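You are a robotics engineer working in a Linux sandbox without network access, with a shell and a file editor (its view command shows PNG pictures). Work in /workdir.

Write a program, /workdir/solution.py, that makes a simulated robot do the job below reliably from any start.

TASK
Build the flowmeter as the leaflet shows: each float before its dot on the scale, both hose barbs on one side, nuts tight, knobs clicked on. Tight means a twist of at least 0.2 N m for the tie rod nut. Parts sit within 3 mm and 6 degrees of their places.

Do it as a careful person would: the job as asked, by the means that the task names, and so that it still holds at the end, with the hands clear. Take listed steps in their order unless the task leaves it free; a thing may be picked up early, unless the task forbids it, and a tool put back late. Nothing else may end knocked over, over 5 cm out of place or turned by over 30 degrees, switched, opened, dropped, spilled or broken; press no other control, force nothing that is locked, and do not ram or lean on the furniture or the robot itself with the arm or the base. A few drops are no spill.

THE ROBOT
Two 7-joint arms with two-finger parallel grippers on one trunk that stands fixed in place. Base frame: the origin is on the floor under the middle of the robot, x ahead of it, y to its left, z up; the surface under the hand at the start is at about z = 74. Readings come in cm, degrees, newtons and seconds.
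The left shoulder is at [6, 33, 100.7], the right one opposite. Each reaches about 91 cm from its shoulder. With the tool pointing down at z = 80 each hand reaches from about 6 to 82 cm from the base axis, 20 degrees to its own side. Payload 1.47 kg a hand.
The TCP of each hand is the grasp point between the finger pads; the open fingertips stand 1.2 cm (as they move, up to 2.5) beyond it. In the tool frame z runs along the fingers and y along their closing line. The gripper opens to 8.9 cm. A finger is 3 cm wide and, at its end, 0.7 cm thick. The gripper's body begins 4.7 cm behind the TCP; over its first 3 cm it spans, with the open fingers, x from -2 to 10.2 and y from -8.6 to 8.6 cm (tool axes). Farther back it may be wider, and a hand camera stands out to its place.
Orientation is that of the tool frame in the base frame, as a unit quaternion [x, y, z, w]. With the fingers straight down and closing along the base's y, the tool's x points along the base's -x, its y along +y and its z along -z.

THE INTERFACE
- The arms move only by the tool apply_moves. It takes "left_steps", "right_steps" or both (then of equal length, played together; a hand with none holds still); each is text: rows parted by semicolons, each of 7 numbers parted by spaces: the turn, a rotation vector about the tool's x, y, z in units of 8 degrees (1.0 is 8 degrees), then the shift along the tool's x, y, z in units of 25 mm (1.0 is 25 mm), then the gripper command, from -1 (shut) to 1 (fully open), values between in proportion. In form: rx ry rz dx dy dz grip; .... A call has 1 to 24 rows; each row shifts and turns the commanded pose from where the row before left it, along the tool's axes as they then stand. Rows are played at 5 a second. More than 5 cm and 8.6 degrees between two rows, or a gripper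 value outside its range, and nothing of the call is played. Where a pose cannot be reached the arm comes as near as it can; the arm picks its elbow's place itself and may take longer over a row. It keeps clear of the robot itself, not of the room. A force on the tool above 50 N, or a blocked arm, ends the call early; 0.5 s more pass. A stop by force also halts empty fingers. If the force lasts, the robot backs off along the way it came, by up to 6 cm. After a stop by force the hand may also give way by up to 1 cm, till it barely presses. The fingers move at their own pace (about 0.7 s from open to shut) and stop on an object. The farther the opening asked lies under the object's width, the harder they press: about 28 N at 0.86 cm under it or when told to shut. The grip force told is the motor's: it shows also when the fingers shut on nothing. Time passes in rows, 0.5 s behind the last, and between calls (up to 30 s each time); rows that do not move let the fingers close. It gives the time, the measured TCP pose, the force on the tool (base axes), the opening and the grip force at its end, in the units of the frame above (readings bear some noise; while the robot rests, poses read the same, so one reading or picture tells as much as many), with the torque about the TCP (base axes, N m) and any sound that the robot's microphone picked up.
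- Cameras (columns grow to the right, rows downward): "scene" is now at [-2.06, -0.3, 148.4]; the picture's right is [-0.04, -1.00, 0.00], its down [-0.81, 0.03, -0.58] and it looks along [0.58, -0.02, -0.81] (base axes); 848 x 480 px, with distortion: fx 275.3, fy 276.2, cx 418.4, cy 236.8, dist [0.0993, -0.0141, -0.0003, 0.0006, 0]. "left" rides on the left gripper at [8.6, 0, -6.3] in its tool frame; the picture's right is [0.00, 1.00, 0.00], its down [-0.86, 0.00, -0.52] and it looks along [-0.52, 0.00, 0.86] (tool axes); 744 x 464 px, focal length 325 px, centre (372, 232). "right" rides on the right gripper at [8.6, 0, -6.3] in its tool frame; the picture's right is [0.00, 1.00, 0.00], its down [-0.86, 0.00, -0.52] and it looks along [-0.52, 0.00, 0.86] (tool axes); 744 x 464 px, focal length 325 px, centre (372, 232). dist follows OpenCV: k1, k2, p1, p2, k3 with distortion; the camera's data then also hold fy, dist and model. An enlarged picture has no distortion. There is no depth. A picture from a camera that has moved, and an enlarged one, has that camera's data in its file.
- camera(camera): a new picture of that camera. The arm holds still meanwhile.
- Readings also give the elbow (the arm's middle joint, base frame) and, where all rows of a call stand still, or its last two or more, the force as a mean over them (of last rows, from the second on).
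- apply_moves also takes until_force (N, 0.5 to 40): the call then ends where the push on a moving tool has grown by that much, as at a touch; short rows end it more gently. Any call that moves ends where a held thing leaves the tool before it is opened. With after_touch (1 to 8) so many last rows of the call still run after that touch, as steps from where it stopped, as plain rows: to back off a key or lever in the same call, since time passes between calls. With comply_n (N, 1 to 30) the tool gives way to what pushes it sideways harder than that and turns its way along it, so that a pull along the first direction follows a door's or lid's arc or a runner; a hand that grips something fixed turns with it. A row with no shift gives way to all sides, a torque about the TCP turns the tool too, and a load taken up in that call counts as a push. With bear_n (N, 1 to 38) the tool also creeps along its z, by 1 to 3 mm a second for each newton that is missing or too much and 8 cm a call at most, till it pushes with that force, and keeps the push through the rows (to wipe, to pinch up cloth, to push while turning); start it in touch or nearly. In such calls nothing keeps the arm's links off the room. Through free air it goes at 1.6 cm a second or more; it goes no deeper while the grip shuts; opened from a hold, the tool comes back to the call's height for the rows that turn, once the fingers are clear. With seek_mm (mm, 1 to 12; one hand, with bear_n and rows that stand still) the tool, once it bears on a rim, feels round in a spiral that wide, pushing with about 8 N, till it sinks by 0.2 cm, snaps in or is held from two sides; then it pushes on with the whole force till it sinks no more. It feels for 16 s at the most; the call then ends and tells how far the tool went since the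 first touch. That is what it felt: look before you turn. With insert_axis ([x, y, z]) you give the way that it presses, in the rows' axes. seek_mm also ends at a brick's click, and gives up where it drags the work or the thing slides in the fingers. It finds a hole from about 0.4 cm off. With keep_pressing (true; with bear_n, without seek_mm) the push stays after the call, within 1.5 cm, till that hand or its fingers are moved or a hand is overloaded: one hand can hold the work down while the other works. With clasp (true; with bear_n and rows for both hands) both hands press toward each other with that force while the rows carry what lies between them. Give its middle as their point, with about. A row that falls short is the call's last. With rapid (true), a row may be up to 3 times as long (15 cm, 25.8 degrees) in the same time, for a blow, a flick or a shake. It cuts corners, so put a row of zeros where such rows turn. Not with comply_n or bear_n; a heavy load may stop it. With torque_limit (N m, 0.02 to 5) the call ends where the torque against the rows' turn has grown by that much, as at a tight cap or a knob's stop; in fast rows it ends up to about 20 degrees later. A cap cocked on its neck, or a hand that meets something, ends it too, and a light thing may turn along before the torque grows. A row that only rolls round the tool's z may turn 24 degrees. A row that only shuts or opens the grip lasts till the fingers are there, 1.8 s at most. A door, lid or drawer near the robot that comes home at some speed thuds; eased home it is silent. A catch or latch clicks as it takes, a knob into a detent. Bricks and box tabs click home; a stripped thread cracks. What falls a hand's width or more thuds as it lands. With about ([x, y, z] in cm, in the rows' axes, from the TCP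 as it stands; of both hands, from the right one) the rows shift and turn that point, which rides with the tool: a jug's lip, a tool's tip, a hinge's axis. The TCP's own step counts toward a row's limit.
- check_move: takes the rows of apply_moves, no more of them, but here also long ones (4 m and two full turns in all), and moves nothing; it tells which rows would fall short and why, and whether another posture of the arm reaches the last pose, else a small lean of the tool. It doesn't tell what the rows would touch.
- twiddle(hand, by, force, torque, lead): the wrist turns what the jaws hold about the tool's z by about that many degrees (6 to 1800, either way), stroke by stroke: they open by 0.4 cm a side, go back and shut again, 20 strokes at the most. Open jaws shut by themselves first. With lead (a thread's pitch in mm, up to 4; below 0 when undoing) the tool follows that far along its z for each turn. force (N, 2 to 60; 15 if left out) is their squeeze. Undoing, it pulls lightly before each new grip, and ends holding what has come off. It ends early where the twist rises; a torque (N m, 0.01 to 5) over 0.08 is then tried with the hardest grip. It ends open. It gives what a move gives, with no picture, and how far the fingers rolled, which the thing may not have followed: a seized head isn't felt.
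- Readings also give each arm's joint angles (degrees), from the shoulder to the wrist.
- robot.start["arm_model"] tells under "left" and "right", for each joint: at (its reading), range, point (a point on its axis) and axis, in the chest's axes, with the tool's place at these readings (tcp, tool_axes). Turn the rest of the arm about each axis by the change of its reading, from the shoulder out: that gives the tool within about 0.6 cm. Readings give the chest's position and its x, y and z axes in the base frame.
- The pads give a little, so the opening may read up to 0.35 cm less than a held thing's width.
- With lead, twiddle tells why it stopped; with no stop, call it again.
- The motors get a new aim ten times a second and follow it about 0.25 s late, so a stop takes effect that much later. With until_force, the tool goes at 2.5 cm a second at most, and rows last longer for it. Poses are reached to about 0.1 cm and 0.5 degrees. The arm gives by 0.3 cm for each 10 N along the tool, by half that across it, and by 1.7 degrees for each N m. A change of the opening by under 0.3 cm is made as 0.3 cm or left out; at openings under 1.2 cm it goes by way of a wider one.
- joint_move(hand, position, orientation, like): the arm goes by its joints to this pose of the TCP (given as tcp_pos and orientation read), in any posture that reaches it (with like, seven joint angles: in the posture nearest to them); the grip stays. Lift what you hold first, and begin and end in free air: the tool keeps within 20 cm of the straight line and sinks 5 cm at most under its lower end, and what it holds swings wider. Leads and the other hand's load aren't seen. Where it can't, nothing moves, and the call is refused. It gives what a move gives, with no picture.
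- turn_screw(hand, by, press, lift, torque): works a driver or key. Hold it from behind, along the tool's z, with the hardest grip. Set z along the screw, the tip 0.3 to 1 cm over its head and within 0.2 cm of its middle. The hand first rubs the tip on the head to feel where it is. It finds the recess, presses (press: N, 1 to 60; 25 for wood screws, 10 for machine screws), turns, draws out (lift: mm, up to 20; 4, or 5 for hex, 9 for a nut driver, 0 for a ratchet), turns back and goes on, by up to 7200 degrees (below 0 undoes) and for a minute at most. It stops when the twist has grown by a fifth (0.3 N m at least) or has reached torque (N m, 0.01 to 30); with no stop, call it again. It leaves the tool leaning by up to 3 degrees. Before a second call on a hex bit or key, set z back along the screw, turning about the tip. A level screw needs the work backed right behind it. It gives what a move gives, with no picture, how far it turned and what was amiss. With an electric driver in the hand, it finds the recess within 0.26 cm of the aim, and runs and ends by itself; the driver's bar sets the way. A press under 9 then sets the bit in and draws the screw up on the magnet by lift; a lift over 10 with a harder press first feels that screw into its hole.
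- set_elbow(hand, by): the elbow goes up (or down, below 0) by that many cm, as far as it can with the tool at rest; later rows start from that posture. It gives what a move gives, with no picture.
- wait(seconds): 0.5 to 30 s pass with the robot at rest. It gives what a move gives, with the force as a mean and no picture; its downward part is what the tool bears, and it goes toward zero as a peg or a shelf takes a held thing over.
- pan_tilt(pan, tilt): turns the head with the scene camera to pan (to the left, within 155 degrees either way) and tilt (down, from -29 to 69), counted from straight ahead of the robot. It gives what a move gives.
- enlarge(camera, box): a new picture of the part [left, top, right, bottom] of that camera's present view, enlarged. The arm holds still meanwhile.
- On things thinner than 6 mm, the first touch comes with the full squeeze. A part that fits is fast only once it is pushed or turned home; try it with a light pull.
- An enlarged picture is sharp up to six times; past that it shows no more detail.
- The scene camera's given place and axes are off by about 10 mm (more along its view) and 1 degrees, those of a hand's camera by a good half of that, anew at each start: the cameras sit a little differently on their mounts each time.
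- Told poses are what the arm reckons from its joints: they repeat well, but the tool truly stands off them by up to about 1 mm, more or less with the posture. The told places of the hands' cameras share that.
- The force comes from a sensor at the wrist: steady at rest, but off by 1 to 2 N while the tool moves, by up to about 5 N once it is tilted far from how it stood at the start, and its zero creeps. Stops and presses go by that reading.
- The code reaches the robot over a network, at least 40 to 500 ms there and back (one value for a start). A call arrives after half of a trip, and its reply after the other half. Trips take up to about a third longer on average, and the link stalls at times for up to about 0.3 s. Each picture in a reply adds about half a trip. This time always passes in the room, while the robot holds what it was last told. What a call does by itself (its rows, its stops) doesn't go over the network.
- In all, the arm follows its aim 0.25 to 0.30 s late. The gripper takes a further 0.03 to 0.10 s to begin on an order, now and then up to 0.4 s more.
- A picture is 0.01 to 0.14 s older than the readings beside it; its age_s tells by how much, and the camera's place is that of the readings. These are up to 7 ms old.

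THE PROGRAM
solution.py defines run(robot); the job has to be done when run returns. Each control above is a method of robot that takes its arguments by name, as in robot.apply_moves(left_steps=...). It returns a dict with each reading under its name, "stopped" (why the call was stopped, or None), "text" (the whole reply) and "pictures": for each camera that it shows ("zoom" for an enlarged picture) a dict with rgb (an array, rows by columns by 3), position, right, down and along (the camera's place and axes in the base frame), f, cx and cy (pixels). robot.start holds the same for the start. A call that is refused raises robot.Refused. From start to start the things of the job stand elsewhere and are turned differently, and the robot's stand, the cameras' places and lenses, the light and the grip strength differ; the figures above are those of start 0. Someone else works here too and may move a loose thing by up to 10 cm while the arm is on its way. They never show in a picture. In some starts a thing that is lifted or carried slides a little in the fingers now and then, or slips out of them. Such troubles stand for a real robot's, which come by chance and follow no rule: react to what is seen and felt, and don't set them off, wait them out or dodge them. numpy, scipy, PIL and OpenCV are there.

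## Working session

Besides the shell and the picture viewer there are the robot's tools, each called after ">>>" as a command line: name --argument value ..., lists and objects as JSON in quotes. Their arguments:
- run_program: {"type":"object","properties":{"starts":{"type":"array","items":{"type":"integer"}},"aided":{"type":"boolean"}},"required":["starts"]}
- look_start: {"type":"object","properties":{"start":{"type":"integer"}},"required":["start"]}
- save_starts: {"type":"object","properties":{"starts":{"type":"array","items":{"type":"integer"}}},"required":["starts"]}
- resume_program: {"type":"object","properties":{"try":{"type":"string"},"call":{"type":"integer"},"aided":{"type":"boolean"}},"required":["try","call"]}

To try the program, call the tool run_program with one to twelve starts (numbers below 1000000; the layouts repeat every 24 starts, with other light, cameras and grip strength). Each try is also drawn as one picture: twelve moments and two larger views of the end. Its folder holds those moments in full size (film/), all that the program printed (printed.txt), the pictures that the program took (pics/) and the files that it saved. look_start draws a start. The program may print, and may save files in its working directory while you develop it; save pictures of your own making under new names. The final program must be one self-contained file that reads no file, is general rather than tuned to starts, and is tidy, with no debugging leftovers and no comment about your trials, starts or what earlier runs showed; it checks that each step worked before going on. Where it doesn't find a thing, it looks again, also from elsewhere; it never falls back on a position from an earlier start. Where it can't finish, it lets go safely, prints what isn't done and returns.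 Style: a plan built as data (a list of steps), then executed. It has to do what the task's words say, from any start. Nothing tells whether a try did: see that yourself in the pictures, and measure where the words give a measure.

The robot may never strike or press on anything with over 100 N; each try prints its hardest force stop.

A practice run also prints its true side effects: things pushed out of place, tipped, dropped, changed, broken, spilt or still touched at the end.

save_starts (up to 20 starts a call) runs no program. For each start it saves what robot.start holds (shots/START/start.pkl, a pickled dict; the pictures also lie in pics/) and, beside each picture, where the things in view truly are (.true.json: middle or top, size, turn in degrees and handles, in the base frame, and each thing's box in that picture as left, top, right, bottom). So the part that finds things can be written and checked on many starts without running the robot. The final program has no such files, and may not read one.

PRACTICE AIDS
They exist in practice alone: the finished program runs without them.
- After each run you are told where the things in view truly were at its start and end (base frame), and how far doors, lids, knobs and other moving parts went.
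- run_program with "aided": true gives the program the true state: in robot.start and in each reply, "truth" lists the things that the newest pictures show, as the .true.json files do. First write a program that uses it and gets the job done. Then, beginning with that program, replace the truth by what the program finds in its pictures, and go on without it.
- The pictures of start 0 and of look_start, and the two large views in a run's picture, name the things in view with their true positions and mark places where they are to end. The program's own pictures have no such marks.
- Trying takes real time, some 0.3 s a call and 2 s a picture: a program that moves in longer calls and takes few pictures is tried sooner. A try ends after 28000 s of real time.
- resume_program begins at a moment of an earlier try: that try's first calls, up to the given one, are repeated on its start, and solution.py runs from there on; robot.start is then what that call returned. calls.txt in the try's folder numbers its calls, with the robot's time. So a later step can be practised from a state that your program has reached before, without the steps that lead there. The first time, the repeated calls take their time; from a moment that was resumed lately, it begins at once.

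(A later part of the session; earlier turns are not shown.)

```bash
cd /workdir; cat src/05* src/06*
```

```text
# ---------------------------------------------------------------- the arm's joints

JOINT_MARGIN = 8.0
FULL_STRETCH = 63.5  # from the shoulder to the wrist
WRIST = 24.7         # from the wrist to the TCP


class Chain:
    """The joints of one arm. Postures are arrays of seven angles; all methods take many at once."""

    def __init__(self, model, chest):
        self.at, self.range = np.array(model["at"]), np.array(model["range"])
        self.points = carry(chest, model["point"])
        self.axes = unit(np.array(model["axis"]) @ chest[:3, :3].T)
        self.tool = chest @ frame(model["tcp"], Rotation.from_matrix(np.transpose(model["tool_axes"])).as_matrix())
        self.shoulder = self.points[0]
        self.cross = np.array([np.cross(np.eye(3), axis) for axis in self.axes])

    def forward(self, postures):
        """The tool's poses, and each joint's point and axis."""
        count = len(postures)
        rotation, offset = np.tile(np.eye(3), (count, 1, 1)), np.zeros((count, 3))
        points, axes = np.empty((count, 7, 3)), np.empty((count, 7, 3))
        angles = np.radians(postures - self.at)[..., None, None]
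        sin, cos = np.sin(angles), np.cos(angles)
        for k, cross in enumerate(self.cross):
            points[:, k], axes[:, k] = rotation @ self.points[k] + offset, rotation @ self.axes[k]
            rotation = rotation @ (np.eye(3) + sin[:, k] * cross + (1 - cos[:, k]) * cross @ cross)
            offset = points[:, k] - rotation @ self.points[k]
        poses = np.tile(np.eye(4), (count, 1, 1))
        poses[:, :3, :3], poses[:, :3, 3] = rotation, offset
        return poses @ self.tool, points, axes

    def solve(self, poses, seeds=None):
        """Postures with the elbow up for these poses, and the strain of each: infinite if it is out of reach."""
        poses = np.asarray(poses).reshape(-1, 4, 4)
        if seeds is None:
            away = poses[:, :3, 3] - 20 * poses[:, :3, 2] - self.shoulder
            postures = np.tile([0.0, 10.0, 0.0, 100.0, 0.0, 80.0, 0.0], (len(poses), 1))
            postures[:, 0] = np.degrees(np.arctan2(away[:, 1], away[:, 0])) * np.sign(self.axes[0, 2])
            tool, _, axes = self.forward(postures)
            wanted = poses[:, :3, 0]
            postures[:, 6] = np.degrees(np.arctan2((np.cross(tool[:, :3, 0], wanted) * axes[:, 6]).sum(1),
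                                                   (tool[:, :3, 0] * wanted).sum(1)))
        else:
            postures = np.array(np.broadcast_to(seeds, (len(poses), 7)), float)
        low, high = self.range[:, 0] + JOINT_MARGIN, self.range[:, 1] - JOINT_MARGIN
        most_roll = high[6] - 15 if seeds is None else np.maximum(high[6] - 15, np.abs(postures[:, 6]) + 3)
        for count in range(30):
            tool, points, axes = self.forward(postures)
            error = np.hstack([poses[:, :3, 3] - tool[:, :3, 3], 20 * np.radians(rotation_vector(
                poses[:, :3, :3] @ tool[:, :3, :3].transpose(0, 2, 1)))])
            size = np.linalg.norm(error, axis=1)
            if size.max() < 0.02 and count > 5:
                break
            slopes = np.concatenate([np.cross(axes, tool[:, None, :3, 3] - points), 20 * axes], axis=2)
            back = slopes @ np.linalg.inv(slopes.transpose(0, 2, 1) @ slopes + 2 * np.eye(6))
            pull = -np.radians(postures) * (0, 0, 0.6, 0, 0.15, 0, 0) * (count < 18 and seeds is None)
            wish = error * np.minimum(1, 15 / (size + 1e-9))[:, None] - np.einsum("nji,nj->ni", slopes, pull)
            postures += np.degrees(np.clip(np.einsum("nji,ni->nj", back, wish) + pull, -0.5, 0.5))
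            postures[:, 6] = wrap(postures[:, 6])
            postures[:, :6] = np.clip(postures[:, :6], low[:6], high[:6])
        stretch = np.linalg.norm(points[:, 4] - self.shoulder, axis=1)
        spare = np.minimum(postures - low, high - postures)
        strain = 2 * (np.maximum(stretch - 55, 0) / 8) ** 2 + (np.maximum(1 - spare[:, 3:] / 45, 0) ** 2).sum(1)
        reached = (size < 0.1) & (stretch < FULL_STRETCH) & (np.abs(postures[:, 6]) < most_roll)
        return postures, np.where(reached, strain + (postures[:, 4] / 90) ** 2, np.inf)


# ---------------------------------------------------------------- planning

SPINS = np.array([turn(Z, angle) for angle in range(0, 360, 15)])
LOOK_HEIGHT, ROD_LOOK_HEIGHT = 4.5, 7.0
SIDESTEPS = np.vstack([[0, 0]] + [circle(radius, 0, 100)[0][:, :2] for radius in (3, 6, 10, 15)])
LEDGES = np.array([0, 0.6, 1.2, 1.55])  # heights of the low edges that a fallen part may lie against
DRAGS = circle(2.8, 0, 100)[0]
PAD_EDGE = np.vstack([grid(spaced(-1.57, 1.57, 0.3), [0], [0]), grid((-1.57, 1.57), [0], spaced(-3, 0, 0.3))])


@dataclass
class Goal:
    """A part is to be let go in one of these poses. It comes from above. The other fields are as for a Seat."""
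    poses: np.ndarray
    level: float = TABLE
    rim: float = np.inf
    lean: float = 65.0
    firm: bool = True
    push: float = 3.0
    entry: float = 0.4  # how far it goes down after it meets what takes it
    slack: float = 1.0  # how much higher it may come to rest
    seat: Seat = None

    @property
    def hover(self):
        return self.entry + 2.2


@dataclass
class Transfer:
    """One hand takes a thing at the pose pick, carries it in the pose hold, and lets it go at the pose place."""
    cost: float
    arm: "Arm"
    thing: Thing
    hold: np.ndarray
    pick: np.ndarray
    place: np.ndarray
    goal: Goal


@dataclass
class Course:
    """A tow of the base: the rod's x, the bearing and the length. Things in the way must first leave the ground."""
    rod: float
    bearing: float
    length: float
    arm: "Arm"
    grip: np.ndarray
    in_the_way: list
    ground: np.ndarray


def spun(kind, pose):
    """The poses that are the same to a part and leave the fingers' closing line level."""
    poses = pose @ SPINS if kind.round else pose[None]
    return poses[np.abs(poses[:, 2, 1]) < max(0.2, np.abs(poses[:, 2, 1]).min() + 0.01)]


def seat_goal(seat, base):
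    entry = seat.mouth - seat.place[2] - seat.drop
    return Goal(spun(seat.kind, base @ shift(*seat.place) @ shift(z=seat.drop)), base[2, 3] + seat.level, seat.rim,
                seat.lean, seat.firm, seat.push, entry, np.clip(0.45 * entry, 0.3, 0.45), seat)


def lean_of(poses):
    return np.degrees(np.arccos(np.clip(-poses[..., 2, 2], -1, 1)))


def alike(poses, pose, angle):
    """Which of the poses are near that pose and turned from it by less than the angle."""
    return ((np.linalg.norm(poses[:, :3, 3] - pose[:3, 3], axis=1) < 9)
            & (np.linalg.norm(rotation_vector(inverse(pose) @ poses), axis=1) < angle))


class Space:
    """The room that things, the table and the robot's shoulders leave to an arm."""

    def __init__(self, bench, arms, without=()):
        self.bench, self.things = bench, bench.cloud(without)
        column = cylinder(10, 62, 108).surface(2.5)
        self.cloud = np.vstack([self.things] + [column + arm.chain.shoulder * (1, 1, 0) for arm in arms])

    def gap(self, shape, pose, above=-np.inf, within=3.0):
        """How near a shape comes to anything that is higher than above."""
        points = self.cloud[(np.linalg.norm(self.cloud - carry(pose, shape.middle), axis=1) < shape.radius + within)
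                            & (self.cloud[:, 2] > above)]
        points = (points - pose[:3, 3]) @ pose[:3, :3]
        points = points[np.all((points > shape.low - within) & (points < shape.high + within), axis=1)]
        to_table = carry(pose, shape.corners)[:, 2].min() - TABLE if above < TABLE - 1 else within
        return min(shape.distance(points).min(initial=within), to_table)

    def arm_gap(self, chain, posture):
        """How near the forearm and the wrist come to things or to the table."""
        joints = chain.forward(posture[None])[1][0]
        centres = joints[4] + spaced(0, 1, 0.2)[:, None] * (joints[3] - joints[4])
        to_things = np.linalg.norm(self.things[::5, None] - centres, axis=2).min(initial=20)
        return min(to_things - 9, centres[:, 2].min() - TABLE - 7)

    def at_work(self, pose, opening):
        """The hand's least gap where it comes straight down to work. The fingers may come close to what is below."""
        tips = carry(pose, fingers(opening).corners)[:, 2].min()
        return min(self.gap(fingers(opening), pose, above=tips - 0.05), self.gap(BODY, pose) - 0.6)

    def under_way(self, pose, opening, load):
        """The least gap of the hand and of what it holds."""
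        shapes = [(fingers(opening), pose), (BODY, pose)] + ([(load.kind.shape, pose @ load.pose)] if load else [])
        return min(self.gap(shape, at) for shape, at in shapes)

    def sight(self, eye, focus):
        """A cost for things near a line of sight, and for a line that is nearly level."""
        ray, offsets = unit(eye - focus), self.things - focus
        along = offsets @ ray
        amid = (along > 2.2) & (along < np.linalg.norm(eye - focus))
        miss = np.linalg.norm(offsets[amid] - along[amid, None] * ray, axis=1).min(initial=2.0)
        return (2 - miss) ** 2 + (max(0, angle_between(ray, Z) - 65) / 12) ** 2


@dataclass
class Site:
    """Where a hand is to work: its opening, from how much higher it looks first, at what, and an easy lean."""
    opening: float
    raised: float
    focus: np.ndarray
    easy_lean: float
    least_gap: float = 0.05

    @classmethod
    def of_thing(cls, thing):
        return cls(thing.kind.release, LOOK_HEIGHT, carry(thing.pose, np.mean(thing.kind.zone) * Z), 35)

    @classmethod
    def of_goal(cls, goal, kind):
        return cls(kind.release, goal.hover, goal.poses[0, :3, 3] + goal.entry * Z, 22)

    def rate(self, arm, poses, shunned):
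        """Postures for these poses of the hand, and their costs. Poses near shunned ones cost more."""
        postures, costs = np.zeros((len(poses), 7)), np.full(len(poses), np.inf)
        near = np.linalg.norm(carry(poses, [-WRIST * Z])[:, 0] - arm.chain.shoulder, axis=1) < FULL_STRETCH + 8
        if near.any():
            above, high = arm.chain.solve(shift(z=self.raised) @ poses[near])
            postures[near], low = arm.chain.solve(poses[near], above)
            costs[near] = (low + high) / 2
        costs += (lean_of(poses) / self.easy_lean) ** 2 + 0.15 * (lean_of(poses) > 3) + 25 * np.abs(poses[:, 2, 1])
        costs += 0.002 * np.abs(postures[:, 6] - arm.posture[6]) + 0.6 * ~alike(poses, arm.aim, 5)
        return postures, costs + 2.0 * sum(alike(poses, pose, 35) for pose in shunned)

    def cheapest(self, space, arm, poses, postures, costs, bound):
        """The best of these poses once the hand's room and view are counted, as (cost, pose)."""
        best = (bound, None)
        for index in np.argsort(costs):
            if costs[index] >= best[0]:
                break
            gap, eye = space.at_work(poses[index], self.opening), (poses[index] @ MOUNT)[:3, 3] + self.raised * Z
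            if gap < self.least_gap:
                continue
            cost = costs[index] + 2.5 * max(0, 1.2 - gap) ** 2 + space.sight(eye, self.focus)
            if cost < best[0] and space.arm_gap(arm.chain, postures[index]) > 1.5:
                best = (cost, poses[index])
        return best


def best_hold(kind, pitch, aside, limits):
    """The hold with that pitch that gets the most of a part between the pads, aside of their middle, and that length.

    Each limit (the part's pose, level, rim) keeps the pads above that level within rim of the part's axis.
    """
    pitched = turn(Y, 180 + pitch)
    tips = grid(spaced(-1.6, 1.6, 0.08), [0], spaced(kind.zone[0] - 0.8, kind.zone[1] + 0.6, 0.05))
    edges = tips[:, None] + carry(pitched, PAD_EDGE)
    free = np.ones(len(tips), bool)
    for pose, level, rim in limits:
        free &= ((edges @ pose[2, :3] + pose[2, 3] > level + 0.17) | (np.abs(edges[..., 0]) > rim)).all(1)
    axis = (grid([0], [0], spaced(*kind.zone, 0.05)) - tips[:, None]) @ pitched[:3, :3]
    covered = (np.abs(axis[..., 0]) < 1.35) & (axis[..., 2] < -0.1) & (axis[..., 2] > -3.6)
    lengths = 0.05 * covered.sum(1) * free
    middles = (axis * covered[..., None]).sum(1) / np.maximum(covered.sum(1), 1)[:, None]
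    astray = (0.2 + abs(aside)) * np.abs(middles[:, 0] - aside)
    best = np.argmax(np.minimum(lengths, 1) + 0.3 * lengths - astray + 0.05 * middles[:, 2] - 2 * (lengths < 0.3))
    return inverse(frame(tips[best]) @ pitched @ shift(z=-fingertip(kind.width))), lengths[best]


def grips(thing, goal, floor=TABLE, aside=0):
    """The ways to hold a thing for a goal, each as (cost, hold, the hand's poses at the start, those at the goal)."""
    kind, starts = thing.kind, spun(thing.kind, thing.pose)
    if kind in PLATES:
        starts = np.array([thing.pose @ turn(X, roll) for roll in (0, -4.5, 4.5)])
    for flip, pitch in grid((0,) if kind.round else (0, 180), np.arange(-180, 180, 7.5)):
        facing = turn(Z, flip) @ turn(Y, 180 + pitch)
        begin, end = starts[lean_of(starts @ facing) < 65], goal.poses[lean_of(goal.poses @ facing) < goal.lean]
        if not len(begin) or not len(end):
            continue
        hold, length = best_hold(kind, pitch, aside, [(begin[0] @ turn(Z, flip), floor, np.inf),
                                                      (end[0] @ turn(Z, flip), goal.level, goal.rim)])
        for offset in kind.offsets if length > 0.28 else ():
            held = hold @ turn(Z, flip) @ shift(-offset)
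            if BODY.distance(carry(held, kind.shape.cloud)).min() > 0.5:
                cost = 2 * max(0, 1 - length) + 0.1 * abs(offset)
                yield cost, held, begin @ inverse(held), end @ inverse(held)


def plan_route(space, arm, goal, opening):
    """Legs, each a list of poses, that take the hand from where it is to the goal: up, across and down."""
    def gap(pose):
        return space.under_way(pose, opening, arm.load)

    def climb(pose, posture, height):
        """A pose at that height that is reached in a straight line, and its posture."""
        rise, need = max(0.0, height - pose[2, 3]), np.clip(gap(pose) - 0.35, 0.05, 1.2) if gap(pose) > 0.1 else -np.inf
        vias = np.array([shift(*offset, rise) @ pose for offset in SIDESTEPS])
        postures, strain = arm.chain.solve(vias, posture)
        for index in np.argsort(strain + np.linalg.norm(SIDESTEPS, axis=1) / 2)[:min(12, np.isfinite(strain).sum())]:
            shares = spaced(0, 1, 1.5 / (apart(pose, vias[index])[0] + 1e-3))[1:]
            if gap(vias[index]) > 2 and all(gap(between(pose, vias[index], share)) > need for share in shares):
                return vias[index], postures[index]
        return None

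    end, strain = arm.chain.solve(goal)
    if np.isinf(strain[0]):
        raise Setback("a pose is out of reach")
    lowest = max(goal[2, 3], arm.aim[2, 3]) if arm.load else TABLE + ROD_TOP + 5
    for height in lowest + np.array([0, 2, 4, 6, 8, 11, 14, 17, 21, 26]):
        up, down = climb(arm.aim, arm.posture, height), climb(goal, end[0], height)
< truncated lines 294-331 >
...m(spots - start, axis=1), np.linalg.norm(spots - end, axis=1)

    def hand_over(spots):
        """For each spot: the hand's pose over it, at height zero, and a posture that is near that."""
        gone, left = distances(spots)
        stage = np.round(199 * np.clip((gone / (gone + left) - 0.12) / 0.68, 0, 1)).astype(int)
        poses = swing[stage]
        veer = heading_of(spots - chain.shoulder) - heading_of(poses[:, :3, 3] - chain.shoulder)
        veer = wrap(veer) * np.minimum(np.minimum(stage, 199 - stage) / 50, 1)
        poses[:, :3, 3] = 0
        return flats(spots, veer) @ poses, postures[stage]

    spots = GROUND.reshape(*GROUND_SHAPE, 3)[::2, ::2].reshape(-1, 3) * (1, 1, 0)
    spots = spots[sum(distances(spots)) < np.linalg.norm(end - start) + 45]
    poses, wide = hand_over(spots)[0], Relief(space.cloud, 2.5)
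    poses[:, 2, 3] = wide.lift(poses, points[np.unique(np.round(points / 2.5), axis=0, return_index=True)[1]])
    wrists = carry(poses, [-WRIST * Z])[:, 0] - chain.shoulder
    tolls = (1 + 0.4 * (poses[:, 2, 3] - poses[:, 2, 3].min()) + 6 * (wide.at(spots) > TABLE + 0.5)
             + (np.maximum(14 - space.bench.inland(spots), 0) / 4) ** 2
             + (np.maximum(np.linalg.norm(wrists, axis=1) - FULL_STRETCH + 7, 0) / 1.5) ** 2
             + (np.maximum(28 - np.linalg.norm(wrists[:, :2], axis=1), 0) / 2) ** 2)
    line = cheapest_way(spots, tolls, start, end)
    poses, seeds = hand_over(line)
    heights = Relief(space.cloud, 1.25).lift(poses, points) + 1.5
    heights[[0, -1]] = np.maximum(heights[[0, -1]], (arm.aim[2, 3], goal[2, 3]))
    ramps = 2 * np.linalg.norm(line[1] - line[0]) * np.abs(np.arange(len(line))[:, None] - np.arange(len(line)))
    poses[:, 2, 3] = (heights - ramps).max(1)
    postures, strain = chain.solve(poses, seeds)
    if np.isinf(strain).any() or np.abs(np.diff(postures, axis=0)).max() > 20 or any(
            space.arm_gap(chain, posture) < 1.5 for posture in postures[::6]):
        return None
    return [[poses[0]], list(poses[1:]), [goal]]


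def tow(rod, bearing, length):
    """How the base moves when the rod at x = rod is drawn along a straight way: the rest follows like a trailer."""
    lag = np.degrees(2 * np.arctan(np.tan(np.radians(bearing / 2)) * np.exp(-length / 16.5)))
    return flat(rod, 0, 0, bearing) @ shift(length * np.sign(rod)) @ turn(Z, -lag) @ shift(-rod)


TOW_LENGTHS = np.arange(2, 21, 2)
TOWS = grid(RODS, range(-105, 106, 15), TOW_LENGTHS)
TOW_MOTIONS = np.array([tow(*row) for row in TOWS])
FOOTPRINT = Box((-11, 11), (-5, 5), (-1, 1))


class Planner:
    """Chooses hands, holds and poses. It avoids hand poses near the shunned ones, which have led to setbacks."""

    def __init__(self, bench, arms):
        self.bench, self.arms, self.shunned = bench, arms, []

    def space(self, *without):
        return Space(self.bench, self.arms, without)

    def nearest_arm(self, point):
        return min(self.arms, key=lambda arm: np.linalg.norm(arm.chain.shoulder - point))

    def transfer(self, thing, goal, asides=(0,)):
        """The best way for one hand to bring a thing to a goal, or None."""
        space, start, end = self.space(thing), Site.of_thing(thing), Site.of_goal(goal, thing.kind)
        foot = max(TABLE, carry(thing.pose, thing.kind.shape.cloud)[:, 2].min())
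        floors = foot + LEDGES if thing.fallen or any(asides) else [TABLE]
        ways = [way for floor, aside in grid(floors, asides) for way in grips(thing, goal, floor, aside)]
        best, bound, options = None, 25.0, []
        if not ways:
            return None
        for arm in self.arms:
            rated = []
            for site, column in ((start, 2), (end, 3)):
                poses = np.concatenate([way[column] for way in ways])
                cuts = np.cumsum([len(way[column]) for way in ways])[:-1]
                rated.append(zip(*(np.split(values, cuts) for values in (poses, *site.rate(arm, poses, self.shunned)))))
            options += [(way[0] + 0.4 * arm.parked, arm, way[1], *ends) for way, *ends in zip(ways, *rated)]
        options.sort(key=lambda option: option[0] + option[3][2].min() + option[4][2].min())
        for cost, arm, hold, picks, places in options:
            if cost + picks[2].min() + places[2].min() >= bound:
                break
            placing, place = end.cheapest(space, arm, *places, bound - cost - picks[2].min())
            if place is not None:
                picking, pick = start.cheapest(space, arm, *picks, bound - cost - placing)
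                if pick is not None:
                    bound = cost + placing + picking
                    best = Transfer(bound, arm, thing, hold, pick, place, goal)
        return best

    def placing(self, arm, goal):
        """The best pose in which a hand lets go of its load at a goal, or None."""
        poses, site = goal.poses @ inverse(arm.load.pose), replace(Site.of_goal(goal, arm.load.kind), least_gap=-0.25)
        poses = poses[lean_of(poses) < goal.lean + 10]
        if len(poses):
            return site.cheapest(self.space(), arm, poses, *site.rate(arm, poses, self.shunned), np.inf)[1]
        return None

    def lookout(self, arm, point, suits=None):
        """A pose of the hand for a close look at a point. suits tells which directions from it to the eye will do."""
        poses = np.concatenate([frame(point + height * Z) @ SPINS @ turn(Y, 180 + pitch) @ shift(z=-2.5)
                                for pitch, height in grid((-30, -15, 0, 15, 30), (2.5, 6))])
        if suits:
            poses = poses[suits(unit((poses @ MOUNT)[:, :3, 3] - point))]
        site = Site(arm.opening, 0.0, point, 35, 0.8)
        _, pose = site.cheapest(self.space(), arm, poses, *site.rate(arm, poses, self.shunned + [arm.aim]), np.inf)
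        if pose is None:
            raise Setback("there is no room for a close look")
        return pose

    def dragging(self, thing):
        """How shut fingertips on a thing may drag it away from what hems it in: the arm, its pose and the way."""
        space, cloud = self.space(thing), carry(thing.pose, thing.kind.shape.cloud)
        way = max(DRAGS, key=lambda way: min(8, self.bench.inland(thing.middle + way)) / 2 + sum(
            space.gap(thing.kind.shape, frame(share * way) @ thing.pose, cloud[:, 2].min() + 0.2)
            for share in (0.1, 0.2, 0.4, 0.7, 1)))
        amid = np.linalg.norm((cloud - thing.middle)[:, :2], axis=1) < thing.kind.shape.high[0] + 0.1
        top = np.append(thing.middle[:2], cloud[amid, 2].max())
        poses = np.concatenate([frame(top + ahead * unit(way)) @ SPINS @ turn(Y, 180 + pitch) @ shift(z=-fingertip(0))
                                for ahead, pitch in grid((0, 0.4, 0.9), (0, 15, -15, 30, -30))])
        site, options = Site(0.0, LOOK_HEIGHT, top, 15), []
        for arm in self.arms:
            postures, costs = site.rate(arm, poses, self.shunned)
            costs += site.rate(arm, frame(way) @ poses, ())[1] + 2 * np.abs(poses[:, :3, 1] @ unit(way))
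            options.append((*site.cheapest(space, arm, poses, postures, costs, 30.0), arm))
        _, pose, arm = min(options, key=lambda option: option[0])
        if pose is None:
            raise Setback(f"there is no way to get at the {thing.kind.name}")
        return arm, pose, way

    # -- halts on the table

    def halts(self, thing, stance, arms, keep_out=np.zeros((0, 3)), drop=0.0):
        """Goals on bare parts of the table where a thing may be put down, the handiest for these arms first."""
        bench, shape = self.bench, thing.kind.shape
        spots = GROUND[bench.bare & (bench.inland(GROUND) > 3)][::5]
        headings = range(0, 360 if stance == 90 or not thing.kind.round else 1, 30)
        poses = np.array([resting(thing.kind, stance, 0, 0, heading) for heading in headings])
        length = (shape.high - shape.middle) * (Z if thing.kind.round else X)
        spine = carry(poses, shape.middle + np.outer(spaced(-1, 1, 3 / length.sum()), length)) + spots[:, None, None]
        taken = cKDTree(np.vstack([bench.cloud([thing])[::3], keep_out])[:, :2])
        room = np.minimum(taken.query(spine[..., :2])[0] - shape.high[1], bench.inland(spine) - 2).min(-1)
        costs = 0.3 * np.maximum(0, 8 - room.max(1)) ** 1.5 + 0.02 * np.linalg.norm(spots - thing.middle, axis=1)
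        for arm in arms:
            costs += ((np.linalg.norm((spots - arm.chain.shoulder)[:, :2], axis=1) - 50) / 12) ** 2
        costs[room.max(1) < 2] = np.inf
        for _ in range(8):
            if np.isfinite(costs).any():
                best = np.argmin(costs)
                costs[np.linalg.norm(spots - spots[best], axis=1) < 6] = np.inf
                roomy = shift(*spots[best, :2], drop) @ poses[room[best] >= np.clip(room[best].max() - 1, 2, 4)]
                yield Goal(np.concatenate([spun(thing.kind, pose) for pose in roomy]), firm=not drop)

    def detour(self, thing, goal):
        """A transfer on the table after which a part can be brought to its goal, or None."""
        now, was = stance_of(thing.pose), thing.pose
        arms = [self.nearest_arm(point) for point in (thing.middle, goal.poses[0, :3, 3])]
        asides = next((asides for asides in ((0,), (-1, 1))
                       if self.transfer(thing, Goal(spun(thing.kind, was)), asides)), None)
        if thing.kind in PLATES or not asides:
            return None
        for stance in [now] if any(asides) else {0: [0], 90: [90, 0], 180: [90, 180]}[now]:
            drop = 0.7 * (stance != now and thing.kind in SMALL)
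            for halt in self.halts(thing, stance, arms, drop=drop):
                options, groups = [], min(6, len(halt.poses)) if stance == 90 or not thing.kind.round else 1
                for poses in np.array_split(halt.poses, groups):
                    if first := self.transfer(thing, replace(halt, poses=poses), asides):
                        thing.pose = shift(z=-drop) @ first.place @ first.hold
                        second = self.transfer(thing, goal)
                        thing.pose = was
                        if second or now == 180 or any(asides):
                            options.append((first.cost + (second.cost if second else 25), first))
                if options:
                    return min(options, key=lambda option: option[0])[1]
        return None

    def clearing(self, thing, toward, keep_out):
        """A transfer that takes a thing off the ground that is to be kept free, or None."""
        arms = [self.nearest_arm(point) for point in (thing.middle, toward)]
        transfers = (self.transfer(thing, halt) for halt in self.halts(thing, stance_of(thing.pose), arms, keep_out))
        return next(filter(None, transfers), None)

    # -- drawing the base within reach

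    def remoteness(self, poses):
        """For poses of the base: a cost for its rods, columns and slots being far from the arms that serve them."""
        def beyond(points, reach, source=None):
            away = [np.linalg.norm((carry(poses, points) - arm.chain.shoulder)[..., :2], axis=-1)
                    for arm in ([self.nearest_arm(source.middle)] if source else self.arms)]
            return (np.maximum(np.min(away, axis=0) - reach, 0) ** 2).sum(-1)

        return (beyond(grid(RODS, [0], [0]), 61.5) + beyond(grid(COLUMNS, [0], [0]), 72, self.bench.one(RACK))
                + beyond(grid([0], (-SLOT, SLOT), [0]), 64, self.bench.one(STAND)))

    def tow_series(self, base):
        """Series of one or two rows of TOWS that are worth their effort, the best first, with the things they sweep."""
        others = [thing for thing in self.bench.things if thing is not base and not thing.on]
        outlines = [1.5 * np.unique(np.round(carry(thing.pose, thing.kind.shape.cloud) * (1, 1, 0) / 1.5), axis=0)
                    for thing in others]
        points, firsts = np.vstack(outlines) + TABLE * Z, np.cumsum([0] + [len(outline) for outline in outlines[:-1]])
        tolls = np.array([5 if thing.kind.colour else 12 if thing.kind is BLOCK else 1e4 for thing in others])

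        def gaps(poses):
            return np.minimum.reduceat(FOOTPRINT.distance(carry(inverse(poses), points)), firsts, axis=-1)

        def onward(pose, swept):
            """For each tow from a pose: where the base ends, the things swept by then, and the cost of both."""
            poses = pose @ TOW_MOTIONS
            over_the_rim = self.bench.inland(carry(poses, FOOTPRINT.surface(30))).min(1) < 1.5
            hits = np.column_stack([gaps(poses) < margins, over_the_rim]).reshape(-1, len(TOW_LENGTHS), len(others) + 1)
            hits = np.logical_or.accumulate(hits, axis=1).reshape(len(poses), -1)
            swept = swept | hits[:, :-1]
            return poses, swept, self.remoteness(poses) + swept @ tolls + 1e4 * hits[:, -1]

        margins = np.minimum([10 if thing.kind is LEAFLET else 2.5 for thing in others], gaps(base.pose) - 0.5)
        series, efforts, worth = [], 3 + 0.1 * TOWS[:, 2], self.remoteness(base.pose) - 3
        for first, (pose, swept, cost) in enumerate(zip(*onward(base.pose, False))):
            if swept @ tolls + efforts[first] < worth and cost < 1e4:
                _, both, costs = onward(pose, swept)
                second = np.argmin(costs + efforts)
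                series += [(cost + efforts[first], [first], swept),
                           (costs[second] + efforts[first] + efforts[second], [first, second], both[second])]
        return [(TOWS[rows], [thing for thing, hit in zip(others, swept) if hit])
                for cost, rows, swept in sorted(series, key=lambda entry: entry[0]) if cost < worth]

    def course(self, base):
        """The next tow that brings the base nearer, or None if there is no need or no way."""
        space = self.space()
        for tows, swept in self.tow_series(base)[:20]:
            rod = Thing(ROD, base.pose @ shift(tows[0, 0]))
            way = carry(base.pose @ tow(*tows[0]), tows[0, 0] * X) - rod.pose[:3, 3]
            poses = np.concatenate([begin for _, _, begin, _ in grips(rod, Goal(spun(ROD, rod.pose), lean=50))])
            site, options = replace(Site.of_thing(rod), raised=ROD_LOOK_HEIGHT), []
            for arm in self.arms:
                postures, costs = site.rate(arm, poses, self.shunned)
                costs += site.rate(arm, shift(*way) @ poses, ())[1]
                options.append((*site.cheapest(space, arm, poses, postures, costs, 30.0), arm))
            _, grip, arm = min(options, key=lambda option: option[0])
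            if grip is not None:
                passed = [base.pose]
                for x, bearing, length in tows:
                    passed += [passed[-1] @ tow(x, bearing, part) for part in spaced(0, length, 2)]
                ground = carry(np.array(passed), FOOTPRINT.surface(2.0) * (1.1, 1.2, 0)).reshape(-1, 3)
                return Course(*tows[0], arm, grip, swept, ground)
        return None
```

```bash
cd /workdir; cat src/07* src/08*
```

```text
# ---------------------------------------------------------------- the arms

class Link:
    """The robot's controls, its latest readings and the sounds that it has heard."""

    def __init__(self, robot):
        self.robot, self.readings, self.sounds = robot, dict(robot.start), ""

    def call(self, control, **arguments):
        try:
            reply = getattr(self.robot, control)(**arguments)
        except self.robot.Refused as refusal:
            raise Setback(f"{control} was refused: {refusal}") from refusal
        self.readings.update(reply)
        self.sounds += str(reply.get("heard", ""))
        return reply

    def clicked(self):
        return "snap" in self.sounds or "click" in self.sounds


class Arm:
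    """One arm with its gripper and camera."""

    def __init__(self, link, side):
        self.link, self.side = link, side
        start = link.readings
        self.chain = Chain(start["arm_model"][side],
                           frame(start["chest position"], np.transpose(start["chest axes"])))
        self.mount, self.table, self.lens = MOUNT, None, None
        self.aim, self.opening = self.pose, FULL_OPENING  # what it was last told
        self.load = None   # the thing in the fingers, posed in the tool frame
        self.tries = 0     # how often the load has been taken to a seat
        self.perch = None  # the height from which the hand went down to work
        self.parked = False

    def read(self, name):
        return np.array(self.link.readings[f"{self.side}_{name}"], float)

    @property
    def pose(self):
        return frame(self.read("tcp_pos"), Rotation.from_quat(self.read("orientation")).as_matrix())

    @property
    def posture(self):
        return self.read("joint angles")

    @property
    def width(self):
        return float(self.read("width"))

    def holds(self, kind):
        """Whether the fingers have stopped on a thing of that kind's width."""
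        return kind.width - min(0.35, kind.width / 2) < self.width < kind.width + 0.25

    def play(self, targets, **options):
        """Moves by one row to each target. Tells why it was stopped, if it was."""
        for first in range(0, len(targets), 24):
            rows = []
            for target in targets[first:first + 24]:
                change, self.aim = inverse(self.aim) @ target, target
                row = *rotation_vector(change) / 8, *change[:3, 3] / 2.5, 2 * self.opening / FULL_OPENING - 1
                rows.append(" ".join(f"{number:.6f}" for number in row))
            try:
                stopped = self.link.call("apply_moves", **{f"{self.side}_steps": ";".join(rows)}, **options)["stopped"]
            except Setback:
                self.aim = self.pose
                raise
            if stopped:
                self.aim = self.pose
                return stopped
        return None

    def rows_along(self, poses, step):
        """Evenly spaced targets from the present aim through the poses."""
        poses = [self.aim, *poses]
        marks = np.cumsum([0] + [max(np.divide(apart(a, b), (step, 8))) + 1e-9 for a, b in zip(poses, poses[1:])])
        places = np.interp(spaced(0, marks[-1], 1)[1:], marks, np.arange(len(poses)))
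        return [between(poses[k], poses[k + 1], place - k)
                for place, k in zip(places, np.minimum(places.astype(int), len(poses) - 2))]

    def follow(self, *legs, step=4.5):
        """Moves through free air along legs of poses, with a short halt at each corner."""
        start, targets = self.aim, []
        for leg in legs:
            if len(leg) > 1 or max(np.divide(apart(self.aim, leg[0]), (0.05, 0.3))) > 1:
                targets += [self.aim] * bool(targets) + self.rows_along(leg, step)
                self.aim = targets[-1]
        self.aim = start
        stopped = self.play(targets)
        distance, angle = apart(self.aim, self.pose)
        self.aim = self.pose
        if stopped or distance > 0.7 or angle > 3:
            raise Setback(f"the {self.side} hand did not arrive: {stopped or 'it fell short'}")

    def rise(self, height):
        self.follow([shift(z=height) @ self.aim], step=0.6)

    def back_off(self):
        """Lifts the hand straight up to where it came down from."""
        perch, self.perch = self.perch, None
        if perch and perch > self.aim[2, 3]:
            self.rise(perch - self.aim[2, 3])

    def settle(self, goal, point):
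        """Goes to a pose, and trims what is left of the error at a point that rides with the tool."""
        self.follow([goal], step=1.5)
        for _ in range(3):
            error = carry(goal, point) - carry(self.pose, point)
            if np.linalg.norm(error[:2]) < 0.055:
                break
            self.play([shift(*error[:2]) @ self.aim])

    def feel(self, goal, force, step):
        """Moves until the push on the tool has grown by that force. Tells whether it did."""
        return bool(self.play(self.rows_along([goal], step), until_force=force))

    def grip(self, opening):
        self.opening = opening
        self.play([self.aim])

    def raise_elbow(self):
        """Brings the elbow back up if it has wandered to a side."""
        if abs(self.posture[2]) > 30:
            self.link.call("set_elbow", hand=self.side, by=25)
            self.aim = self.pose

    def camera_at(self, pose):
        return Camera(pose @ self.mount, *self.lens)

    def snap(self, point=None, span=None):
        """A picture: the whole of the camera's view, or enlarged to show span cm around a point."""
        if point is None:
            picture = Picture(self.link.call("camera", camera=self.side)["pictures"][self.side], self.table)
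            self.table, self.lens = picture.table, (picture.f, picture.centre, picture.size)
            return picture
        camera = self.camera_at(self.pose)
        half = camera.size * np.clip(span * camera.scale(point) / camera.size[1], 1 / 6, 1) / 2
        middle = np.clip(camera.project(point), half, camera.size - half)
        box = [int(round(edge)) for edge in (*(middle - half), *(middle + half))]
        return Picture(self.link.call("enlarge", camera=self.side, box=box)["pictures"]["zoom"], self.table)

    def look(self, point=None, span=None):
        """A new view, with the fingers in its way."""
        picture = self.snap(point, span)
        return View(picture, self.pose @ self.mount, [(fingers(round(self.width, 2)), self.pose)])

    def held(self):
        """The load as a list of (shape, pose) pairs."""
        return [(self.load.kind.shape, self.pose @ self.load.pose)] if self.load else []

    def calibrate(self):
        """Finds how the camera sits on the hand from the look of the fingers. Gives a wide view, taken first."""
        wide, pose, width = self.snap(), self.pose, self.width
        self.mount, _ = calibrate([(wide, width)])
        for opening in (3.5, 2.5, 4.5):
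            self.grip(opening)
            close = self.snap(carry(self.pose, 1.2 * Z), 5.5)
            self.mount, support = calibrate([(wide, width), (close, self.width)])
            if support > 0.6:
                return View(wide, pose @ self.mount, [(fingers(width), pose)])
        self.mount = MOUNT
        raise Setback(f"the {self.side} camera does not show the fingers clearly")


# ---------------------------------------------------------------- moving about, and looking for things

HIGH = TABLE + 32
NEARBY = spaced(-2, 2, 0.2)


class Cell:
    """The two arms at the bench. One of them works while the other is parked."""

    def __init__(self, robot):
        self.link = Link(robot)
        self.arms = [Arm(self.link, side) for side in ("left", "right")]
        self.bench = Bench()
        self.planner = Planner(self.bench, self.arms)
        self.ahead = robot.start["head pan, tilt"][0]
        self.watch = None  # where the latest work was done

    def carriers(self):
        return [arm for arm in self.arms if arm.load]

    def travel(self, arm, goal, opening=None):
        """Takes a hand to a pose by a free way, once the other one is parked. An empty one gets that opening."""
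        for other in self.arms:
            if other is not arm:
                self.park(other)
        arm.parked, arm.perch = False, None
        self.move_over(arm, goal, arm.opening if arm.load or opening is None else opening)
        arm.perch = goal[2, 3]

    def move_over(self, arm, goal, opening):
        space = self.planner.space()
        distance, angle = apart(arm.aim, goal)
        widest = arm.load.kind.width if arm.load else max(opening, arm.opening)
        if distance < 2.5 and angle < 9 and space.under_way(goal, widest, arm.load) > 0.3:
            arm.opening = opening
            arm.follow([goal], step=1.5)
            return
        arm.raise_elbow()
        legs = arm.load and low_route(space, arm, goal) or plan_route(space, arm, goal, widest)
        log("route", len(legs[1]), [round(leg[-1][2, 3] - TABLE, 1) for leg in legs]) if arm.load else None  # DEV
        arm.opening = opening
        arm.follow(*legs, step=2.0 if arm.load else 4.5)

    def park(self, arm):
        if not arm.parked:
            bearing = self.ahead + 80 * np.sign(arm.chain.shoulder[1])
            spot = flat(*arm.chain.shoulder[:2], HIGH, bearing) @ shift(42) @ turn(X, 180)
            self.move_over(arm, spot, arm.opening)
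            arm.parked = True

    def viewpoints(self, arm):
        """Poses over the table from which the hand's camera looks down."""
        poses = np.array([flat(*arm.chain.shoulder[:2], height, bearing) @ shift(reach) @ turn(Y, -lean) @ turn(X, 180)
                          for bearing, reach, lean, height in grid(range(-120, 121, 15), (28, 40, 52, 64), (10, 40),
                                                                   [HIGH])])
        poses = poses[self.bench.inland(poses[:, :3, 3] + 22 * unit(poses[:, :3, 0] * (1, 1, 0))) > 0]
        return poses[arm.chain.solve(poses)[1] < 1.5] if len(poses) else poses

    def survey(self, done, near=None, views=(), limit=7):
        """Looks at the table from one place after another, most of all near a point, until done(views) holds."""
        views, cells = list(views), GROUND.reshape(*GROUND_SHAPE, 3)[::4, ::4].reshape(-1, 3)
        for count in range(limit + 1):
            if views:
                self.bench.update(views)
            if (result := done(views)) or count == limit:
                return result
            reach = np.min([np.linalg.norm((cells - arm.chain.shoulder)[:, :2], axis=1) for arm in self.arms], axis=0)
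            worth = (reach < 88) * np.clip(1 + self.bench.inland(cells) / 12, 0, 1)
            if near is not None:
                worth *= 0.01 + np.exp(-0.5 * (np.linalg.norm((cells - near)[:, :2], axis=1) / 12) ** 2)
            for view in views:
                seen = view.lookup(view.colours, cells) * (view.scale(cells) > 5)
                worth *= np.select([seen == TAN, seen > 0], [0.05, 0.5], 1)
            options = []
            for arm in self.carriers() or self.arms:
                clear = ~arm.camera_at(np.eye(4)).silhouette([(fingers(1.5), np.eye(4))], 10)
                for pose in self.viewpoints(arm):
                    camera = arm.camera_at(pose)
                    gain = worth @ (camera.lookup(clear, cells) * np.clip(camera.scale(cells) - 5, 0, 3))
                    fresh = all(np.linalg.norm(camera.eye - view.eye) > 9 for view in views)
                    options.append((gain * fresh * (1 - 0.2 * arm.parked), arm, pose))
            _, arm, pose = max(options, key=lambda option: option[0], default=(0, None, None))
            if arm is None:
                raise Setback("the table is not in sight")
            self.travel(arm, pose, 1.5)
            views.append(arm.look().behind(arm.held()))

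    def look_at(self, arm, point, suits=None):
        """A wide view from near a point, and from another side than the earlier ones."""
        self.planner.shunned.append(self.planner.lookout(arm, point, suits))
        self.travel(arm, self.planner.shunned[-1], 2.5)
        return arm.look()

    def study(self, kind, view, point):
        """Measures from two more sides a fallen round part that a view shows toward a point. Gives it, or None."""
        arm, (colour, height), close = self.planner.nearest_arm(point), kind.beacon, []
        for reach in (height, 0):
            back, earlier = view.eye - point, view
            points = point + grid(NEARBY, NEARBY, spaced(-2.5, 2.5 + reach, 0.2)) @ [X, Y, back / back[2]]
            focus = np.maximum(points.mean(0), (-np.inf, -np.inf, TABLE + height))
            view = self.look_at(arm, focus, lambda ways: angle_between(ways, back) > 30)
            point = crossing([earlier, view], colour, self.bench.decoys(kind), points)
            if point is None:
                return None
            close.append(arm.look(point, 7 if kind.colour else 24))
        others = placed(thing for thing in self.bench.near(point) if thing.on or not thing.kind.colour)
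        found = fit_fallen([view.behind(others) for view in close], kind, point)
        log("study", kind.name, found, carry(found.pose, kind.shape.middle), round(angle_between(found.pose[:3, 2], Z)), told(self, kind))  # DEV
        return self.bench.add_fallen(kind, found.pose) if found.support > 0.6 else None

    def search(self, kind, limit=7):
        """Looks for one more thing of a kind, first where the latest work was done. Gives it, or None."""
        known, tried, near = self.bench.loose(kind), [], self.watch
        among_things = kind.round and near is not None and not self.carriers()

        def found(views):
            loose = self.bench.loose(kind)
            if len(loose) > len(known):
                return next(thing for thing in loose if thing not in known)
            points = self.bench.suspects(views[-1], kind) if among_things and views else []
            points = [point for point in points if all(np.linalg.norm(point - other) > 2.5 for other in tried)]
            for point in sorted(points, key=lambda point: np.linalg.norm((point - near)[:2]))[:2]:
                tried.append(point)
                with suppress(Setback):
                    if thing := self.study(kind, views[-1], point):
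                        return thing
            return None

        views = []
        if among_things:
            with suppress(Setback):
                views.append(self.look_at(self.planner.nearest_arm(near), np.append(near[:2], TABLE + 14)))
        return self.survey(found, near, views, limit)

    def accounted_for(self, kind):
        """Whether all things of a kind are known: loose, in a hand or built in."""
        return self.bench.count(kind) + sum(arm.load.kind is kind for arm in self.carriers()) >= STOCK[kind]

    def need(self, kind):
        """The loose things of a kind, searched for if none is known."""
        if not self.bench.loose(kind) and not self.search(kind):
            self.bench.forget(*(thing for thing in self.bench.things if thing.lost and thing.kind.round))
            raise Setback(f"no {kind.name} is to be found")
        return self.bench.loose(kind)

    def refit(self, thing, views, doubt=FLAT_DOUBT, pivot=None):
        """Measures a large thing anew in close views. If they do not show it there, it counts as lost."""
        others = [other for other in self.bench.near(thing.middle) if thing not in (other, other.on)]
        views, shape = [view.behind(placed(others)) for view in views], self.bench.whole(thing)
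        level = flat(*thing.pose[:2, 3], TABLE, heading_of(thing.pose[:3, 0]))
        found = prefer(*(fit(views, shape, guess, doubt, (0, 0, 0.15, 0.25, 0.25, 0), pivot, tries=2)
                         for guess in (level, thing.pose)), 0)
        log("refit", thing.kind.name, found, inverse(thing.pose) @ found.pose)  # DEV
        if found.support < 0.45 or found.tested < 100:
            thing.lost = True
            raise Setback(f"the {thing.kind.name} is not where it was")
        self.bench.move(thing, found.pose)

    def neighbours(self, thing):
        """What a thing stands on and what else stands there, as (shape, pose) pairs."""
        return placed(other for other in self.bench.things if other is not thing and thing.on in (other, other.on))

    def inspect(self, arm, thing):
        """Measures a thing from above before it is taken. Gives it as it is now known."""
        kind = thing.kind
        if kind.colour and not thing.on and not thing.fallen:
            return self.identify(arm, thing)
        wide = arm.look()
        if thing.on or not kind.round:
            self.refit(thing.on or thing, [wide])
        if kind.round:
            others, top = self.neighbours(thing), carry(thing.pose, kind.zone[1] * Z)
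            found = fit([wide.behind(others), arm.look(top, 6).behind(others)], kind.shape, thing.pose,
                        (0.5, 0.5, 0, 0, 0, 0), (0, 0, 0.05, 1.5, 1.5, 2 * thing.fallen), frame(thing.middle))
            log("inspect", kind.name, found, inverse(thing.pose) @ found.pose)  # DEV
            if found.support < 0.55:
                self.bench.forget(thing)
                raise Setback(f"the {kind.name} is not where it was")
            thing.pose = found.pose
        return thing

    def identify(self, arm, thing):
        """Tells which small part on the bare table is under the hand, and how it rests."""
        view, middle = arm.look(thing.middle, 11), thing.middle
        seen = [(other, hull) for other, hull in self.bench.note_small(view)
                if other.kind.colour == thing.kind.colour and np.linalg.norm(other.middle - middle) < 4]
        if seen:
            other, hull = min(seen, key=lambda pair: np.linalg.norm(pair[0].middle - middle))
            kind, found = examine(view, other, hull)
            log("examine", kind and kind.name, found, found and found.pose, told(self, thing.kind))  # DEV
            if found and found.support > 0.65:
                other.kind, other.pose = kind, found.pose
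                return other
        self.bench.forget(*self.bench.small_at(middle))
        if fallen := self.study(thing.kind, view, middle):
            return fallen
        self.bench.things.append(replace(thing, lost=True))
        raise Setback(f"the {thing.kind.name} is not where it was")
```

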